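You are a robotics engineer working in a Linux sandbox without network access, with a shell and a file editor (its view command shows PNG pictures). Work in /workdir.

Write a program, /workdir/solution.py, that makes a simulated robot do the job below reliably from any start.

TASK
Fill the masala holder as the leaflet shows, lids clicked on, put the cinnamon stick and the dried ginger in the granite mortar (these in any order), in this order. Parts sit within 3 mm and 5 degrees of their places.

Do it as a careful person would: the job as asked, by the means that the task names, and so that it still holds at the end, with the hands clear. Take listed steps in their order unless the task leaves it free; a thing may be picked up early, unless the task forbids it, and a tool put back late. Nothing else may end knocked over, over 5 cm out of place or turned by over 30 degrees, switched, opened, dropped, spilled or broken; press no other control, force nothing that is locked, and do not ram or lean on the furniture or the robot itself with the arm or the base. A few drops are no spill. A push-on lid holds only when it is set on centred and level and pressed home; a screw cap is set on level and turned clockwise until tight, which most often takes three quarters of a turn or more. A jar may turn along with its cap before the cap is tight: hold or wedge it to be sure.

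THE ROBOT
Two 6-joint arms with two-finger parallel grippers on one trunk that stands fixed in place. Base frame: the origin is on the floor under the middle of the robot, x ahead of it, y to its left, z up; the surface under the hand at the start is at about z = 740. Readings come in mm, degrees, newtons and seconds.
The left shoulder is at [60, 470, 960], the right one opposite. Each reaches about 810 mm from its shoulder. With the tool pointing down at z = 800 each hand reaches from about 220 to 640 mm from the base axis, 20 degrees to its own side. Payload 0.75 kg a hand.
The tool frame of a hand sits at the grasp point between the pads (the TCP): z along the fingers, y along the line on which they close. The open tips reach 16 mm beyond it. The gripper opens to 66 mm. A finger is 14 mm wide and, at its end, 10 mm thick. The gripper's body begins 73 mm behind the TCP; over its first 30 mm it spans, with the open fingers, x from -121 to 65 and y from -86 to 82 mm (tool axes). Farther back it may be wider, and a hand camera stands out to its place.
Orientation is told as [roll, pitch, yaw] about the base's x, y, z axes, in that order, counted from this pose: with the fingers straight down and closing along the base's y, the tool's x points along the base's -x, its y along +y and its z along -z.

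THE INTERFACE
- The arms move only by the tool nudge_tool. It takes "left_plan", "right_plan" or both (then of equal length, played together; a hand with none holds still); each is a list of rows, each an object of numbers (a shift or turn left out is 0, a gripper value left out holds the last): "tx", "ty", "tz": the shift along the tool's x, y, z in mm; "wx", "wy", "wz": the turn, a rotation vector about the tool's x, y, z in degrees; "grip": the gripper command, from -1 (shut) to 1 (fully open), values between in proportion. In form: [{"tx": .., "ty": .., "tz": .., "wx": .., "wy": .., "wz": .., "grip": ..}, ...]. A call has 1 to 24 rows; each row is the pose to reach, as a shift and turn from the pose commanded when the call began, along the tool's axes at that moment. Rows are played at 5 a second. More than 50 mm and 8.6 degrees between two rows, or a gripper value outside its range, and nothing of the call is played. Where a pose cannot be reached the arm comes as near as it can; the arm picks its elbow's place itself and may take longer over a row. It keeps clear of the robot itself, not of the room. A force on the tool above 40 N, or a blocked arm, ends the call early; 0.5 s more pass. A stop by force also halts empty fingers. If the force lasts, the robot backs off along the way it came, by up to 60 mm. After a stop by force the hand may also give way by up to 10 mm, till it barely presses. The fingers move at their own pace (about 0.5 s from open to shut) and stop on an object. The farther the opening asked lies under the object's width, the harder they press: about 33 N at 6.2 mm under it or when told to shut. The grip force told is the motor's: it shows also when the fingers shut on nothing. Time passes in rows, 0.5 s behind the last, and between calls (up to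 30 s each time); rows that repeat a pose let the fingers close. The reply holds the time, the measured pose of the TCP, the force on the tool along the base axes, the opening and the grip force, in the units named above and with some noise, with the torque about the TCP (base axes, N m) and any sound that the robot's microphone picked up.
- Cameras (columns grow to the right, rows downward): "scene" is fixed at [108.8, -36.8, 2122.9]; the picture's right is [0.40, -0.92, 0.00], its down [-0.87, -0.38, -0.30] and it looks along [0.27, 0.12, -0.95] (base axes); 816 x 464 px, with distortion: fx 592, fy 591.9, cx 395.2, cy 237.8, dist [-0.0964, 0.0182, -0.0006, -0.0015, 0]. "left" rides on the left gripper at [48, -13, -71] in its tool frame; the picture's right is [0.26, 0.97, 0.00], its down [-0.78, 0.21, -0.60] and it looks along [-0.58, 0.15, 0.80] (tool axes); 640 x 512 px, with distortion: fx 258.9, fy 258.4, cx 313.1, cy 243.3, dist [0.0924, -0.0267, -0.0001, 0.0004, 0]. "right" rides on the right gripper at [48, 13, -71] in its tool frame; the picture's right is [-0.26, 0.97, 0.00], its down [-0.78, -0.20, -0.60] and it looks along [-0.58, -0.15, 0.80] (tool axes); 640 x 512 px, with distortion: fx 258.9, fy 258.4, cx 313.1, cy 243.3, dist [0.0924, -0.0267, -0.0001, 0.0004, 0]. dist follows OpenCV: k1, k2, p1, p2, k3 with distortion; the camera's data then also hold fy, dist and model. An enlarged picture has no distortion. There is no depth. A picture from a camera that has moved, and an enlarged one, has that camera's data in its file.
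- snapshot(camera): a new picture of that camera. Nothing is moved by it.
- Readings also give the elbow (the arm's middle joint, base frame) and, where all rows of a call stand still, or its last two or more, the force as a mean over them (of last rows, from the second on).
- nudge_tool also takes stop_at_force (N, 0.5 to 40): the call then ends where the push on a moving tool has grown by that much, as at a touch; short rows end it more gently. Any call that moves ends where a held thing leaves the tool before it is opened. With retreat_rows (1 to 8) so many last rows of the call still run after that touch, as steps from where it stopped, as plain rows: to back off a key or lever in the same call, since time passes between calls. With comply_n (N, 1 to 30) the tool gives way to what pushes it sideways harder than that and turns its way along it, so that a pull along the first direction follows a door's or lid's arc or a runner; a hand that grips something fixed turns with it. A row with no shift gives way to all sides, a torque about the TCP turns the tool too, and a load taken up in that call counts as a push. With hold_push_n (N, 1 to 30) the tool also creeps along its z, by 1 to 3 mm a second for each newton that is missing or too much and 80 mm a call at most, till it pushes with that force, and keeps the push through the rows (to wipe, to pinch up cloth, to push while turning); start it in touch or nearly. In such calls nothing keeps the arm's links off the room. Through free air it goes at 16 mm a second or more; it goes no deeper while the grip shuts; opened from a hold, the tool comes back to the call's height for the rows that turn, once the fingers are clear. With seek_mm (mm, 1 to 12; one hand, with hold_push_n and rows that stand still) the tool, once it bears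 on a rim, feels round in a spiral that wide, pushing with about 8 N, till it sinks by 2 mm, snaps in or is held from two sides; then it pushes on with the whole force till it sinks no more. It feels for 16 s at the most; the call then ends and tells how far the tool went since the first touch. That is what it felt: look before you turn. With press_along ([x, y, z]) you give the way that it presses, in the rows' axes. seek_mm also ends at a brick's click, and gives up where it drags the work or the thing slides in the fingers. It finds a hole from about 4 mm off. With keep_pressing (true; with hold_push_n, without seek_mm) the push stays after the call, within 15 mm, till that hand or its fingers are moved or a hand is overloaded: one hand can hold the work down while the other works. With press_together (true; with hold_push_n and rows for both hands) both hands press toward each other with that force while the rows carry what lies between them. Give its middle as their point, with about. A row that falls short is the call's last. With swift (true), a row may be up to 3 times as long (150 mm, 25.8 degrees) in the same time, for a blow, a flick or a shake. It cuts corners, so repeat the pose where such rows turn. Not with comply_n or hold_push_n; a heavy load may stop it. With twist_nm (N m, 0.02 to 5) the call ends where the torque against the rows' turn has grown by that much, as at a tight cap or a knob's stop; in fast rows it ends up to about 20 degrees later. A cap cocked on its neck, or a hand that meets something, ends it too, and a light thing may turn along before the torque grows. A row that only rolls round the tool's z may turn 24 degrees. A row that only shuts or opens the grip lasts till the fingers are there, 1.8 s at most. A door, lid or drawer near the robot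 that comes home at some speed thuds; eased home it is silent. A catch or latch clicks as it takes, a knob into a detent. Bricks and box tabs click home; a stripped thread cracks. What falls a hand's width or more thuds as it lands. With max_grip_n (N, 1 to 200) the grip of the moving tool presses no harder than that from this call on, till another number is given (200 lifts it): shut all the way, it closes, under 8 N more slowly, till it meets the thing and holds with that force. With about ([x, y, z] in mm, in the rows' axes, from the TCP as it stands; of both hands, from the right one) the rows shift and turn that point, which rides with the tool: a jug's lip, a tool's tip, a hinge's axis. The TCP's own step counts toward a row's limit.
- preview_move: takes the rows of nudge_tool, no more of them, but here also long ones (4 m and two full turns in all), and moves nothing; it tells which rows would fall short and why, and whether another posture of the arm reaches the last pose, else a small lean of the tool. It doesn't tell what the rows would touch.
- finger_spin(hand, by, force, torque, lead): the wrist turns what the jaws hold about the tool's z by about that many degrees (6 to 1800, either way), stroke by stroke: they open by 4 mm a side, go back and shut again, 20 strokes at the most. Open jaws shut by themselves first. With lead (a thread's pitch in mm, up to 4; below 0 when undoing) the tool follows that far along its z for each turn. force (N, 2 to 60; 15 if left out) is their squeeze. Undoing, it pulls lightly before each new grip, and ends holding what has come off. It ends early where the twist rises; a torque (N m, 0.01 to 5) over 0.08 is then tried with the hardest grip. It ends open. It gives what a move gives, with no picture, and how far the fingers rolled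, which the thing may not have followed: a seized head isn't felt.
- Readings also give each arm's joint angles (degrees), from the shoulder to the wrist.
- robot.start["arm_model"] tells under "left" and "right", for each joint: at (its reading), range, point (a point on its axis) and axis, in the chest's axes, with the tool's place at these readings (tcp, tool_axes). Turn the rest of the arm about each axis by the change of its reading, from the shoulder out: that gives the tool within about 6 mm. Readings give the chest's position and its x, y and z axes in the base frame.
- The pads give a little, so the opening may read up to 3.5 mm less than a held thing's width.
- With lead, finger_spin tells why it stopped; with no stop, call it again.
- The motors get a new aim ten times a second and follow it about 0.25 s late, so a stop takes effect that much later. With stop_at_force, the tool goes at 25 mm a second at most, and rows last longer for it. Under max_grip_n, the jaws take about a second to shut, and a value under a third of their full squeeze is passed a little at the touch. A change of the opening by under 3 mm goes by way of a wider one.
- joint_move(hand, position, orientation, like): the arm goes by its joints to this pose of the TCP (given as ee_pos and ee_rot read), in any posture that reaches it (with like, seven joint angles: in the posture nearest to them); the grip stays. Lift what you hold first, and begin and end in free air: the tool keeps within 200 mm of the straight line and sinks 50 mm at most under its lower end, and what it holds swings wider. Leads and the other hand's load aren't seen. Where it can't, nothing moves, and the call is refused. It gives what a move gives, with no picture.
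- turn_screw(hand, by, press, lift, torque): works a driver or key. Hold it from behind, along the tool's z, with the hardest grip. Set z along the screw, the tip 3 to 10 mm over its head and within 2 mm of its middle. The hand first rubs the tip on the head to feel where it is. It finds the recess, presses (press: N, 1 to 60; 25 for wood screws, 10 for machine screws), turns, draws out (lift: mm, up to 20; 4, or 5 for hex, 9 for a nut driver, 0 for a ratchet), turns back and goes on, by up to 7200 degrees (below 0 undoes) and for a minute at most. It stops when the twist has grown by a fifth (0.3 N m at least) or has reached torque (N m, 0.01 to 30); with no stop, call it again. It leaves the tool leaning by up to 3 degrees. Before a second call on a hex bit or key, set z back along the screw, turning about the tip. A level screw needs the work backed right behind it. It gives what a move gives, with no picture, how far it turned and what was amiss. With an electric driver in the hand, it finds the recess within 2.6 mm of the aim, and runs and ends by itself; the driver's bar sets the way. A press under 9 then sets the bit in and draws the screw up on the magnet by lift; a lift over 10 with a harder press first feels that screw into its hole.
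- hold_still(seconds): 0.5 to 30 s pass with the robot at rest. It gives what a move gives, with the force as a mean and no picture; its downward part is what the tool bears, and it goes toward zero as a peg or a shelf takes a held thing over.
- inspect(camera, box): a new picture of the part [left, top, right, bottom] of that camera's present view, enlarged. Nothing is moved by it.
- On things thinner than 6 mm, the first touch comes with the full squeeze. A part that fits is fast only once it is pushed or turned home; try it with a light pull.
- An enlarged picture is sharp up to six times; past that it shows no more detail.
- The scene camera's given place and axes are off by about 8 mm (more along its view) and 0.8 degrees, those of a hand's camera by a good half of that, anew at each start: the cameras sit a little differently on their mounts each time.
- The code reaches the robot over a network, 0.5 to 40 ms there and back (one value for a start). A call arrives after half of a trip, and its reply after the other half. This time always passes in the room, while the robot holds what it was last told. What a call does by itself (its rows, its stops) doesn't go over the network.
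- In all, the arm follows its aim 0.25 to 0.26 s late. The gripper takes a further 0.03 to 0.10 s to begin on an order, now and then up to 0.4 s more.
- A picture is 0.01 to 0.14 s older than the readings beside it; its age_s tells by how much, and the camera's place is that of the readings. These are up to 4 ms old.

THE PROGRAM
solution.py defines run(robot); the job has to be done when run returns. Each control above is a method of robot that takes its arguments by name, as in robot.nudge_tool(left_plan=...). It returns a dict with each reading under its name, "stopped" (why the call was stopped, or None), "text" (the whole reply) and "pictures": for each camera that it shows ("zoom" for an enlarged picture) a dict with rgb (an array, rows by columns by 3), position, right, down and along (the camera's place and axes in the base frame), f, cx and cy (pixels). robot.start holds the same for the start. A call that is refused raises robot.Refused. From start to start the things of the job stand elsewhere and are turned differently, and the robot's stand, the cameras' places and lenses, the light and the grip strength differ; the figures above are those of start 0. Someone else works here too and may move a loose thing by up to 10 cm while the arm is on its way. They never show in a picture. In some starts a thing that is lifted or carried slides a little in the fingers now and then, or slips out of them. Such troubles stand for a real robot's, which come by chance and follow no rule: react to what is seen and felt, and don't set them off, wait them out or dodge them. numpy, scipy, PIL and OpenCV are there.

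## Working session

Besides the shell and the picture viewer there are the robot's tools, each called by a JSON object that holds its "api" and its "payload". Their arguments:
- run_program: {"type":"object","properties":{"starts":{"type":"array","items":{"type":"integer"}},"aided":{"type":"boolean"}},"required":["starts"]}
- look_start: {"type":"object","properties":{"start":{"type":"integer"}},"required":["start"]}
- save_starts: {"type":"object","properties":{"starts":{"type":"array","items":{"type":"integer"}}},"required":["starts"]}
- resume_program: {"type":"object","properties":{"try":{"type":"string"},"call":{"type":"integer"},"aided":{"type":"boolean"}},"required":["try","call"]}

Start 0 reads:
time_s: 0.0
left_ee_pos: [413.9, 330.0, 1045.3]
left_ee_rot: [0.3, 0.6, -0.1]
left_wrist_force: [-0.1, 0.2, 0.7]
left_moment: [-0.02, -0.01, 0.01]
left_gripper_width: 66.0
left_finger_force: 0.0
left_joint angles: [21.6, 4.5, 0.0, 87.2, 0.0, 89.0, 21.5]
left_elbow: [134.2, 439.0, 1253.9]
right_ee_pos: [346.0, -74.7, 985.4]
right_ee_rot: [-0.6, 0.4, 0.0]
right_wrist_force: [0.1, 0.5, -1.3]
right_moment: [0.0, 0.0, -0.02]
right_gripper_width: 65.9
right_finger_force: 0.2
right_joint angles: [54.1, 27.3, 0.0, 65.3, 0.0, 88.1, 54.0]
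right_elbow: [172.5, -314.3, 1194.5]
chest position: [0.1, -0.0, 959.9]
chest axes: [[1.0, 0.0, 0.0], [0.0, 1.0, 0.0], [0.0, 0.0, 1.0]]
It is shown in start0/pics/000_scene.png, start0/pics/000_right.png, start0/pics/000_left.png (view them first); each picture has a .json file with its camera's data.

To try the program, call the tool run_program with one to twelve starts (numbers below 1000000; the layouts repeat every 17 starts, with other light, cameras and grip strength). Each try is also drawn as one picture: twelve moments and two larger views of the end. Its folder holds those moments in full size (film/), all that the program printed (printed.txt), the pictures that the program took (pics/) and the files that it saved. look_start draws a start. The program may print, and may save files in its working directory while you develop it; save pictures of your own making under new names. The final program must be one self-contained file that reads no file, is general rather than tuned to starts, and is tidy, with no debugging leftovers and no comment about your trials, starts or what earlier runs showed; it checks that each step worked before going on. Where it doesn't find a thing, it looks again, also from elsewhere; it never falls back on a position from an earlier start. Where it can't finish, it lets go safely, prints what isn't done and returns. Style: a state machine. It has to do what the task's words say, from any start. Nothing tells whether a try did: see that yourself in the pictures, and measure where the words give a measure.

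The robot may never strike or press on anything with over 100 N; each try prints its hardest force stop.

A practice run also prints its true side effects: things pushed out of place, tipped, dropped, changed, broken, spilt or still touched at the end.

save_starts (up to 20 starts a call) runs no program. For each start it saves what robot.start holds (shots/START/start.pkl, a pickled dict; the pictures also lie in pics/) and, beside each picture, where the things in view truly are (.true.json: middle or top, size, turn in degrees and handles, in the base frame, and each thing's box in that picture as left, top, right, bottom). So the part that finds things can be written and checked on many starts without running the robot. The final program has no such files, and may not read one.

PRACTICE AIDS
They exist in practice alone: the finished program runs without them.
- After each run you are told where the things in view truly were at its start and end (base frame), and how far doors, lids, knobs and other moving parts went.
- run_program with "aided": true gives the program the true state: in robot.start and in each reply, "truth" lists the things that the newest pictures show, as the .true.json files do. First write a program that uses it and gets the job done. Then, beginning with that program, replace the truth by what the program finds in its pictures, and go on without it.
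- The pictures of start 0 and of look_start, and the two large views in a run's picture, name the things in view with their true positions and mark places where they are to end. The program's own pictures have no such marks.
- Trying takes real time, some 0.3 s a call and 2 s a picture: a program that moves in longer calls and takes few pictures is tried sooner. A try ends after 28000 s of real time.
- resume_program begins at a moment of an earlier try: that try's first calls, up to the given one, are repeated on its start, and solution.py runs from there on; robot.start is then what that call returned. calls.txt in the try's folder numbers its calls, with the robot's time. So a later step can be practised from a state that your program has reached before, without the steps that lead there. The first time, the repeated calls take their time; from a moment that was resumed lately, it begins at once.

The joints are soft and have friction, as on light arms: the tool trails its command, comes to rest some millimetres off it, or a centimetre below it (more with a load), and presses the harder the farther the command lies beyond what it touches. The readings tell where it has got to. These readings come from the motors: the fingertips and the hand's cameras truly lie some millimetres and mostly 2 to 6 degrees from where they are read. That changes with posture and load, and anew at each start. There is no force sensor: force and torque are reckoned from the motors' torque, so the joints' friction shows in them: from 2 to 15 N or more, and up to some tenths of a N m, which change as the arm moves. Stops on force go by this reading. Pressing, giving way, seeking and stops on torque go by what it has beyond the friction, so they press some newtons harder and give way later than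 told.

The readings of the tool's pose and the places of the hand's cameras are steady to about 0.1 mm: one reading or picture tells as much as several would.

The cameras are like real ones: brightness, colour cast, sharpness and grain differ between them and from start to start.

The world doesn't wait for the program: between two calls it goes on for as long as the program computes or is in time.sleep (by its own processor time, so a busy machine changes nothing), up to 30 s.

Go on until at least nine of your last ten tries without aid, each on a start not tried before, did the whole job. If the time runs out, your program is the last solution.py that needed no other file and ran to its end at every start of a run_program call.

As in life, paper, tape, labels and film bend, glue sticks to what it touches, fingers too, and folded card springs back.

```bash
cd /workdir; ls -laR . | head -60; cat start0/pics/*.json; nproc; free -g; python3 -c "import cv2, numpy, scipy; print(cv2.__version__, numpy.__version__, scipy.__version__)"; pip list 2>/dev/null
```

```text
.:
total 16
drwxr-xr-x  4 agent agent 4096 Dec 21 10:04 .
drwxr-xr-x 22 root  root  4096 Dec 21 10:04 ..
drwxr-xr-x  2 agent agent 4096 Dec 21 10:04 pics
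drwxr-xr-x  3 agent agent 4096 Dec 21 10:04 start0

./pics:
total 8
drwxr-xr-x 2 agent agent 4096 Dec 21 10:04 .
drwxr-xr-x 4 agent agent 4096 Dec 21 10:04 ..

./start0:
total 12
drwxr-xr-x 3 agent agent 4096 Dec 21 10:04 .
drwxr-xr-x 4 agent agent 4096 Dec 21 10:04 ..
drwxr-xr-x 2 agent agent 4096 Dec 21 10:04 pics

./start0/pics:
total 1292
drwxr-xr-x 2 agent agent   4096 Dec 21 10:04 .
drwxr-xr-x 3 agent agent   4096 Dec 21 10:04 ..
-rw-r--r-- 1 agent agent    274 Jan  1  1970 000_left.json
-rw-r--r-- 1 agent agent 399312 Jan  1  1970 000_left.png
-rw-r--r-- 1 agent agent    276 Jan  1  1970 000_right.json
-rw-r--r-- 1 agent agent 397902 Jan  1  1970 000_right.png
-rw-r--r-- 1 agent agent    275 Jan  1  1970 000_scene.json
-rw-r--r-- 1 agent agent 495944 Jan  1  1970 000_scene.png
{"position": [366.0, 317.0, 1116.5], "right": [-0.2545, 0.9671, 0.0075], "down": [0.783, 0.2014, 0.5884], "along": [0.5676, 0.1556, -0.8084], "f": 258.9, "cx": 313.1, "cy": 243.3, "fy": 258.4, "dist": [0.0924, -0.0267, -0.0001, 0.0004, 0], "model": "radial", "age_s": 0.095}{"position": [299.8, -60.8, 1056.0], "right": [0.2556, 0.9667, -0.0119], "down": [0.7802, -0.1989, 0.5932], "along": [0.5711, -0.1609, -0.805], "f": 258.9, "cx": 313.1, "cy": 243.3, "fy": 258.4, "dist": [0.0924, -0.0267, -0.0001, 0.0004, 0], "model": "radial", "age_s": 0.087}{"position": [108.8, -36.8, 2122.9], "right": [0.4021, -0.9156, 0.0], "down": [-0.8735, -0.3836, -0.2997], "along": [0.2744, 0.1205, -0.954], "f": 592.0, "cx": 395.2, "cy": 237.8, "fy": 591.9, "dist": [-0.0964, 0.0182, -0.0006, -0.0015, 0], "model": "radial", "age_s": 0.116}2
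               total        used        free      shared  buff/cache   available
Mem:               3           0           3           0           0           3
Swap:              0           0           0
4.12.0 2.3.5 1.16.1
```

View /workdir/start0/pics/000_scene.png

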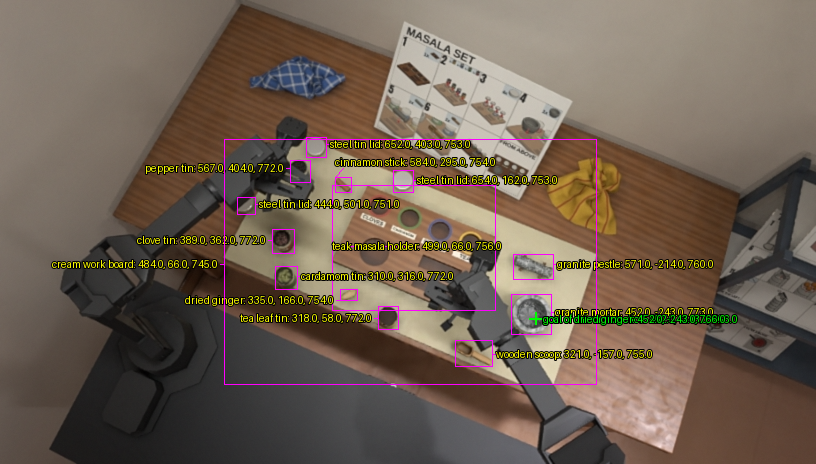

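View /workdir/start0/pics/000_right.png

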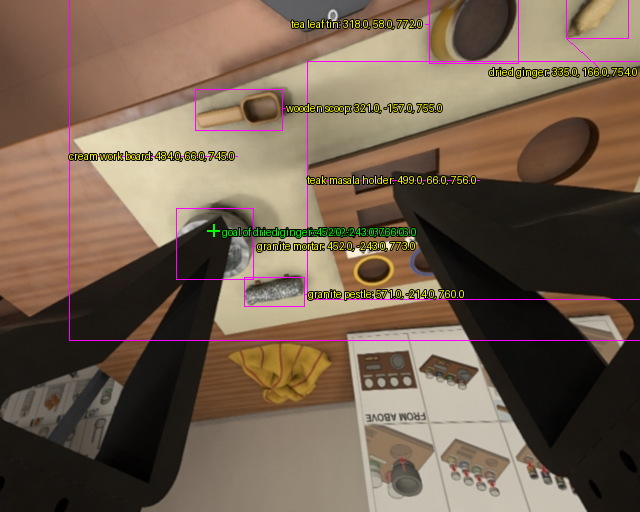

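View /workdir/start0/pics/000_left.png

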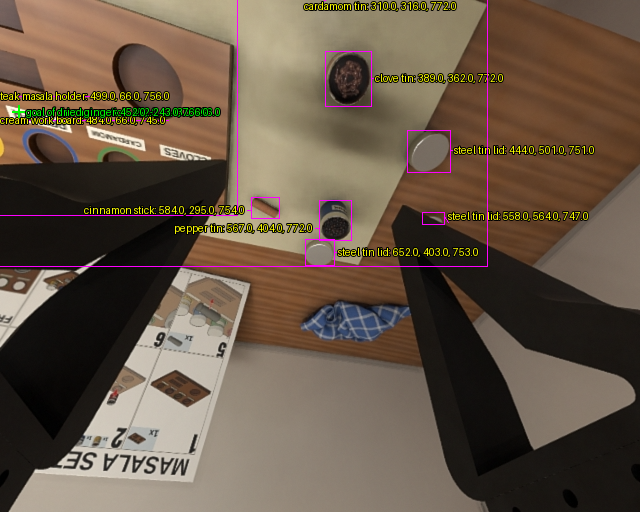

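{"api": "save_starts", "payload": {"starts": [0,1,2,3,4,5,6,7,8,9,10,11,12,13,14,15,16]}}

```text
shots/0: start.pkl, pics/000_scene.true.json, pics/000_right.true.json, pics/000_left.true.json
shots/1: start.pkl, pics/000_scene.true.json, pics/000_right.true.json, pics/000_left.true.json
shots/2: start.pkl, pics/000_scene.true.json, pics/000_right.true.json, pics/000_left.true.json
shots/3: start.pkl, pics/000_scene.true.json, pics/000_right.true.json, pics/000_left.true.json
shots/4: start.pkl, pics/000_scene.true.json, pics/000_right.true.json, pics/000_left.true.json
shots/5: start.pkl, pics/000_scene.true.json, pics/000_right.true.json, pics/000_left.true.json
shots/6: start.pkl, pics/000_scene.true.json, pics/000_right.true.json, pics/000_left.true.json
shots/7: start.pkl, pics/000_scene.true.json, pics/000_right.true.json, pics/000_left.true.json
shots/8: start.pkl, pics/000_scene.true.json, pics/000_right.true.json, pics/000_left.true.json
shots/9: start.pkl, pics/000_scene.true.json, pics/000_right.true.json, pics/000_left.true.json
shots/10: start.pkl, pics/000_scene.true.json, pics/000_right.true.json, pics/000_left.true.json
shots/11: start.pkl, pics/000_scene.true.json, pics/000_right.true.json, pics/000_left.true.json
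shots/12: start.pkl, pics/000_scene.true.json, pics/000_right.true.json, pics/000_left.true.json
shots/13: start.pkl, pics/000_scene.true.json, pics/000_right.true.json, pics/000_left.true.json
shots/14: start.pkl, pics/000_scene.true.json, pics/000_right.true.json, pics/000_left.true.json
shots/15: start.pkl, pics/000_scene.true.json, pics/000_right.true.json, pics/000_left.true.json
shots/16: start.pkl, pics/000_scene.true.json, pics/000_right.true.json, pics/000_left.true.json
```

```bash
cd /workdir; cat > solution.py <<'EOF'
import numpy as np
from PIL import Image
def run(robot):
    print(robot.start.keys())
    print(robot.start['text'])
    print(robot.start['arm_model'])
    for box in ([370,10,590,210],[395,20,495,110],[470,50,580,160],[370,80,470,170],[440,120,550,210],[320,170,510,320],[220,120,380,320],[440,230,600,380]):
        r = robot.inspect(camera='scene', box=box)
        print(r['text'])
        print({k:(v if k!='rgb' else v.shape) for k,v in r['pictures']['zoom'].items()})
EOF
```

```text
(no output)
```

{"api": "run_program", "payload": {"starts": [0], "aided": true}}

```text
start 0: the program ran to its end; ended at 0 s after 8 calls; force stops 0; side effects: none; picture: runs/002_start0/film.png
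truly, at the start (base frame, mm): teak masala holder middle [499.0, 66.0, 756.0], turned -90.0 degrees; clove tin middle [389.0, 362.0, 772.0], turned -88.0 degrees; cardamom tin middle [310.0, 316.0, 772.0], turned 137.0 degrees; pepper tin middle [567.0, 404.0, 772.0], turned -119.0 degrees; tea leaf tin middle [318.0, 58.0, 772.0], turned -107.0 degrees; granite mortar middle [452.0, -243.0, 773.0], turned 107.0 degrees; granite pestle middle [571.0, -214.0, 760.0], turned -90.0 degrees; wooden scoop middle [321.0, -157.0, 755.0], turned -95.0 degrees; steel tin lid middle [654.0, 162.0, 753.0], turned 120.0 degrees; steel tin lid middle [444.0, 501.0, 751.0], turned -99.0 degrees; steel tin lid middle [652.0, 403.0, 753.0], turned 110.0 degrees; steel tin lid middle [558.0, 564.0, 747.0], turned -8.0 degrees; cinnamon stick middle [584.0, 295.0, 754.0], turned 70.0 degrees; dried ginger middle [335.0, 166.0, 754.0], turned -42.0 degrees; cream work board middle [484.0, 66.0, 745.0], turned -90.0 degrees
truly, at the end (base frame, mm): teak masala holder middle [499.0, 66.0, 756.0], turned -90.0 degrees; clove tin middle [389.0, 362.0, 772.0], turned -88.0 degrees; cardamom tin middle [310.0, 316.0, 772.0], turned 137.0 degrees; pepper tin middle [567.0, 404.0, 772.0], turned -119.0 degrees; tea leaf tin middle [318.0, 58.0, 772.0], turned -107.0 degrees; granite mortar middle [452.0, -243.0, 773.0], turned 107.0 degrees; granite pestle middle [571.0, -214.0, 760.0], turned -90.0 degrees; wooden scoop middle [321.0, -157.0, 755.0], turned -95.0 degrees; steel tin lid middle [654.0, 162.0, 753.0], turned 120.0 degrees; steel tin lid middle [444.0, 501.0, 751.0], turned -99.0 degrees; steel tin lid middle [652.0, 403.0, 753.0], turned 110.0 degrees; steel tin lid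 middle [558.0, 564.0, 747.0], turned -8.0 degrees; cinnamon stick middle [584.0, 295.0, 754.0], turned 70.0 degrees; dried ginger middle [335.0, 166.0, 754.0], turned -42.0 degrees; cream work board middle [484.0, 66.0, 745.0], turned -90.0 degrees
0.0008, 0.0067], [-0.0008, 0.9999, -0.0103], [-0.0067, -0.0103, -0.9999]]}}
2.23 times; it has an f, cx and cy of its own
{'position': array([ 108.8,  -36.8, 2122.9]), 'right': array([ 0.4021, -0.9156,  0.    ]), 'down': array([-0.8735, -0.3836, -0.2997]), 'along': array([ 0.2744,  0.1205, -0.954 ]), 'f': 1320.1, 'cx': 213.1, 'cy': 520.8, 'age_s': 0.109, 'rgb': (459, 816, 3)}
4.94 times; it has an f, cx and cy of its own
{'position': array([ 108.8,  -36.8, 2122.9]), 'right': array([ 0.4021, -0.9156,  0.    ]), 'down': array([-0.8735, -0.3836, -0.2997]), 'along': array([ 0.2744,  0.1205, -0.954 ]), 'f': 2926.2, 'cx': 157.3, 'cy': 1093.5, 'age_s': 0.105, 'rgb': (459, 816, 3)}
4.05 times; it has an f, cx and cy of its own
{'position': array([ 108.8,  -36.8, 2122.9]), 'right': array([ 0.4021, -0.9156,  0.    ]), 'down': array([-0.8735, -0.3836, -0.2997]), 'along': array([ 0.2744,  0.1205, -0.954 ]), 'f': 2395.6, 'cx': -125.7, 'cy': 774.9, 'age_s': 0.112, 'rgb': (459, 816, 3)}
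5.03 times; it has an f, cx and cy of its own
{'position': array([ 108.8,  -36.8, 2122.9]), 'right': array([ 0.4021, -0.9156,  0.    ]), 'down': array([-0.8735, -0.3836, -0.2997]), 'along': array([ 0.2744,  0.1205, -0.954 ]), 'f': 2977.6, 'cx': 281.6, 'cy': 800.1, 'age_s': 0.098, 'rgb': (459, 816, 3)}
5.03 times; it has an f, cx and cy of its own
{'position': array([ 108.8,  -36.8, 2122.9]), 'right': array([ 0.4021, -0.9156,  0.    ]), 'down': array([-0.8735, -0.3836, -0.2997]), 'along': array([ 0.2744,  0.1205, -0.954 ]), 'f': 2977.6, 'cx': -98.8, 'cy': 599.1, 'age_s': 0.085, 'rgb': (459, 816, 3)}
3.04 times; it has an f, cx and cy of its own
{'position': array([ 108.8,  -36.8, 2122.9]), 'right': array([ 0.4021, -0.9156,  0.    ]), 'down': array([-0.8735, -0.3836, -0.2997]), 'along': array([ 0.2744,  0.1205, -0.954 ]), 'f': 1800.6, 'cx': 346.9, 'cy': 207.3, 'age_s': 0.115, 'rgb': (459, 816, 3)}
2.27 times; it has an f, cx and cy of its own
{'position': array([ 108.8,  -36.8, 2122.9]), 'right': array([ 0.4021, -0.9156,  0.    ]), 'down': array([-0.8735, -0.3836, -0.2997]), 'along': array([ 0.2744,  0.1205, -0.954 ]), 'f': 1343.9, 'cx': 626.1, 'cy': 270.4, 'age_s': 0.112, 'rgb': (459, 816, 3)}
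3.00 times; it has an f, cx and cy of its own
{'position': array([ 108.8,  -36.8, 2122.9]), 'right': array([ 0.4021, -0.9156,  0.    ]), 'down': array([-0.8735, -0.3836, -0.2997]), 'along': array([ 0.2744,  0.1205, -0.954 ]), 'f': 1778.6, 'cx': 26.8, 'cy': 23.4, 'age_s': 0.108, 'rgb': (459, 816, 3)}
```

```bash
cd /workdir; ls -R runs | head -50; cat runs/002_start0/printed.txt | head -40; cat shots/0/pics/000_scene.true.json
```

```text
runs:
002_start0

runs/002_start0:
calls.txt
film
film.png
pics
printed.txt
solution.py

runs/002_start0/film:
00_0s.png
01_0s.png
02_0s.png
03_0s.png
04_0s.png
05_0s.png
06_0s.png
07_0s.png
08_0s.png
09_0s.png
10_0s.png
11_0s.png

runs/002_start0/pics:
000_left.json
000_left.png
000_right.json
000_right.png
000_scene.json
000_scene.png
001_zoom.json
001_zoom.png
002_zoom.json
002_zoom.png
003_zoom.json
003_zoom.png
004_zoom.json
004_zoom.png
005_zoom.json
005_zoom.png
006_zoom.json
006_zoom.png
007_zoom.json
007_zoom.png
008_zoom.json
008_zoom.png
dict_keys(['stopped', 'text', 'time_s', 'left_ee_pos', 'left_ee_rot', 'left_wrist_force', 'left_moment', 'left_gripper_width', 'left_finger_force', 'left_joint angles', 'left_elbow', 'right_ee_pos', 'right_ee_rot', 'right_wrist_force', 'right_moment', 'right_gripper_width', 'right_finger_force', 'right_joint angles', 'right_elbow', 'chest position', 'chest axes', 'truth', 'pictures', 'arm_model'])
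time_s: 0.0
left_ee_pos: [413.9, 330.0, 1045.3]
left_ee_rot: [0.3, 0.6, -0.1]
left_wrist_force: [-0.1, 0.2, 0.7]
left_moment: [-0.02, -0.01, 0.01]
left_gripper_width: 66.0
left_finger_force: 0.0
left_joint angles: [21.6, 4.5, 0.0, 87.2, 0.0, 89.0, 21.5]
left_elbow: [134.2, 439.0, 1253.9]
right_ee_pos: [346.0, -74.7, 985.4]
right_ee_rot: [-0.6, 0.4, 0.0]
right_wrist_force: [0.1, 0.5, -1.3]
right_moment: [0.0, 0.0, -0.02]
right_gripper_width: 65.9
right_finger_force: 0.2
right_joint angles: [54.1, 27.3, 0.0, 65.3, 0.0, 88.1, 54.0]
right_elbow: [172.5, -314.3, 1194.5]
chest position: [0.1, -0.0, 959.9]
chest axes: [[1.0, 0.0, 0.0], [0.0, 1.0, 0.0], [0.0, 0.0, 1.0]]
{'left': {'at': [21.59, 4.54, 0.0, 87.23, 0.0, 88.96, 21.47], 'range': [[-175.0, 175.0], [-104.0, 70.0], [0.0, 0.0], [2.0, 178.0], [-175.0, 175.0], [-105.0, 126.0], [-175.0, 175.0]], 'point': [[60.0, 470.0, -48.0], [60.0, 470.0, 0.0], [60.0, 470.0, 0.0], [137.3, 439.4, 294.3], [323.2, 365.9, 288.2], [416.1, 329.1, 285.1], [414.8, 329.6, 180.3]], 'axis': [[0.0, 0.0, -1.0], [0.368, 0.9298, 0.0], [0.0, 0.0, 0.0], [0.368, 0.9298, 0.0], [-0.9294, 0.3678, 0.031], [0.368, 0.9298, -0.0001], [0.012, -0.0047, 0.9999]], 'slides': [False, False, False, False, False, False, False], 'tcp': [413.8, 330.0, 85.3], 'tool_axes': [[-0.9999, 0.0013, 0.0112], [0.0013, 1.0, 0.0046], [-0.0112, 0.0047, -0.9999]]}, 'right': {'at': [54.12, 27.34, 0.0, 65.32, 0.0, 88.06, 54.03], 'range': [[-175.0, 175.0], [-104.0, 70.0], [0.0, 0.0], [2.0, 178.0], [-175.0, 175.0], [-105.0, 126.0], [-175.0, 175.0]], 'point': [[60.0, -470.0, -48.1], [60.0, -470.0, 0.0], [60.0, -470.0, 0.0], [171.8, -315.5, 239.1], [288.8, -153.6, 229.8], [347.4, -72.7, 225.2], [346.6, -73.8, 120.4]], 'axis': [[0.0, 0.0, 1.0], [-0.8103, 0.5861, 0.0], [0.0, 0.0, 0.0], [-0.8103,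 0.5861, 0.0], [0.5854, 0.8094, -0.0465], [-0.8103, 0.5861, 0.0], [-0.0075, -0.0103, -0.9999]], 'slides': [False, False, False, False, False, False, False], 'tcp': [346.0, -74.7, 25.5], 'tool_axes': [[-1.0, -0.0008, 0.0067], [-0.0008, 0.9999, -0.0103], [-0.0067, -0.0103, -0.9999]]}}
2.23 times; it has an f, cx and cy of its own
{'position': array([ 108.8,  -36.8, 2122.9]), 'right': array([ 0.4021, -0.9156,  0.    ]), 'down': array([-0.8735, -0.3836, -0.2997]), 'along': array([ 0.2744,  0.1205, -0.954 ]), 'f': 1320.1, 'cx': 213.1, 'cy': 520.8, 'age_s': 0.109, 'rgb': (459, 816, 3)}
4.94 times; it has an f, cx and cy of its own
{'position': array([ 108.8,  -36.8, 2122.9]), 'right': array([ 0.4021, -0.9156,  0.    ]), 'down': array([-0.8735, -0.3836, -0.2997]), 'along': array([ 0.2744,  0.1205, -0.954 ]), 'f': 2926.2, 'cx': 157.3, 'cy': 1093.5, 'age_s': 0.105, 'rgb': (459, 816, 3)}
4.05 times; it has an f, cx and cy of its own
{'position': array([ 108.8,  -36.8, 2122.9]), 'right': array([ 0.4021, -0.9156,  0.    ]), 'down': array([-0.8735, -0.3836, -0.2997]), 'along': array([ 0.2744,  0.1205, -0.954 ]), 'f': 2395.6, 'cx': -125.7, 'cy': 774.9, 'age_s': 0.112, 'rgb': (459, 816, 3)}
5.03 times; it has an f, cx and cy of its own
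{'position': array([ 108.8,  -36.8, 2122.9]), 'right': array([ 0.4021, -0.9156,  0.    ]), 'down': array([-0.8735, -0.3836, -0.2997]), 'along': array([ 0.2744,  0.1205, -0.954 ]), 'f': 2977.6, 'cx': 281.6, 'cy': 800.1, 'age_s': 0.098, 'rgb': (459, 816, 3)}
5.03 times; it has an f, cx and cy of its own
{'position': array([ 108.8,  -36.8, 2122.9]), 'right': array([ 0.4021, -0.9156,  0.    ]), 'down': array([-0.8735, -0.3836, -0.2997]), 'along': array([ 0.2744,  0.1205, -0.954 ]), 'f': 2977.6, 'cx': -98.8, 'cy': 599.1, 'age_s': 0.085, 'rgb': (459, 816, 3)}
3.04 times; it has an f, cx and cy of its own
{'position': array([ 108.8,  -36.8, 2122.9]), 'right': array([ 0.4021, -0.9156,  0.    ]), 'down': array([-0.8735, -0.3836, -0.2997]), 'along': array([ 0.2744,  0.1205, -0.954 ]), 'f': 1800.6, 'cx': 346.9, 'cy': 207.3, 'age_s': 0.115, 'rgb': (459, 816, 3)}
2.27 times; it has an f, cx and cy of its own
{'position': array([ 108.8,  -36.8, 2122.9]), 'right': array([ 0.4021, -0.9156,  0.    ]), 'down': array([-0.8735, -0.3836, -0.2997]), 'along': array([ 0.2744,  0.1205, -0.954 ]), 'f': 1343.9, 'cx': 626.1, 'cy': 270.4, 'age_s': 0.112, 'rgb': (459, 816, 3)}
3.00 times; it has an f, cx and cy of its own
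{'position': array([ 108.8,  -36.8, 2122.9]), 'right': array([ 0.4021, -0.9156,  0.    ]), 'down': array([-0.8735, -0.3836, -0.2997]), 'along': array([ 0.2744,  0.1205, -0.954 ]), 'f': 1778.6, 'cx': 26.8, 'cy': 23.4, 'age_s': 0.108, 'rgb': (459, 816, 3)}
{"time_s": 0.0, "things": [{"name": "teak masala holder", "centre": [499.0, 66.0, 756.0], "size": [340.0, 210.0, 20.0], "yaw": -90.0, "tilt": 0, "foot_top_z": [746.0, 766.0], "box": [332, 185, 495, 310]}, {"name": "clove tin", "centre": [389.0, 362.0, 772.0], "size": [44.0, 44.0, 52.0], "yaw": -88.0, "tilt": 0, "foot_top_z": [746.0, 798.0], "box": [272, 229, 294, 253]}, {"name": "cardamom tin", "centre": [310.0, 316.0, 772.0], "size": [44.0, 44.0, 52.0], "yaw": 137.0, "tilt": 0, "foot_top_z": [746.0, 798.0], "box": [275, 266, 297, 289]}, {"name": "pepper tin", "centre": [567.0, 404.0, 772.0], "size": [44.0, 44.0, 52.0], "yaw": -119.0, "tilt": 0, "foot_top_z": [746.0, 798.0], "box": [290, 160, 310, 182]}, {"name": "tea leaf tin", "centre": [318.0, 58.0, 772.0], "size": [44.0, 44.0, 52.0], "yaw": -107.0, "tilt": 0, "foot_top_z": [746.0, 798.0], "box": [378, 306, 398, 329]}, {"name": "granite mortar", "centre": [452.0, -243.0, 773.0], "size": [91.0, 91.0, 54.0], "yaw": 107.0, "tilt": 0, "foot_top_z": [746.0, 800.0], "box": [511, 294, 551, 334]}, {"name": "granite pestle", "centre": [571.0, -214.0, 760.0], "size": [96.0, 29.0, 29.0], "yaw": -90.0, "tilt": 9, "foot_top_z": [744.0, 777.0], "box": [513, 254, 553, 279]}, {"name": "wooden scoop", "centre": [321.0, -157.0, 755.0], "size": [90.0, 26.0, 18.0], "yaw": -95.0, "tilt": 0, "foot_top_z": [746.0, 764.0], "box": [455, 340, 492, 366]}, {"name": "steel tin lid", "centre": [654.0, 162.0, 753.0], "size": [52.0, 52.0, 15.0], "yaw": 120.0, "tilt": 0, "foot_top_z": [746.0, 761.0],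 "box": [393, 170, 413, 192]}, {"name": "steel tin lid", "centre": [444.0, 501.0, 751.0], "size": [52.0, 52.0, 15.0], "yaw": -99.0, "tilt": 9, "foot_top_z": [739.0, 763.0], "box": [237, 197, 255, 214]}, {"name": "steel tin lid", "centre": [652.0, 403.0, 753.0], "size": [52.0, 52.0, 15.0], "yaw": 110.0, "tilt": 0, "foot_top_z": [746.0, 761.0], "box": [306, 137, 326, 157]}, {"name": "steel tin lid", "centre": [558.0, 564.0, 747.0], "size": [52.0, 52.0, 15.0], "yaw": -8.0, "tilt": 0, "foot_top_z": [740.0, 755.0]}, {"name": "cinnamon stick", "centre": [584.0, 295.0, 754.0], "size": [42.0, 15.0, 15.0], "yaw": 70.0, "tilt": 0, "foot_top_z": [746.0, 761.0], "box": [335, 177, 351, 192]}, {"name": "dried ginger", "centre": [335.0, 166.0, 754.0], "size": [44.0, 19.0, 17.0], "yaw": -42.0, "tilt": 0, "foot_top_z": [746.0, 763.0], "box": [340, 289, 357, 300]}, {"name": "cream work board", "centre": [484.0, 66.0, 745.0], "size": [840.0, 370.0, 11.0], "yaw": -90.0, "tilt": 0, "foot_top_z": [740.0, 751.0], "box": [224, 139, 596, 384]}]}
```

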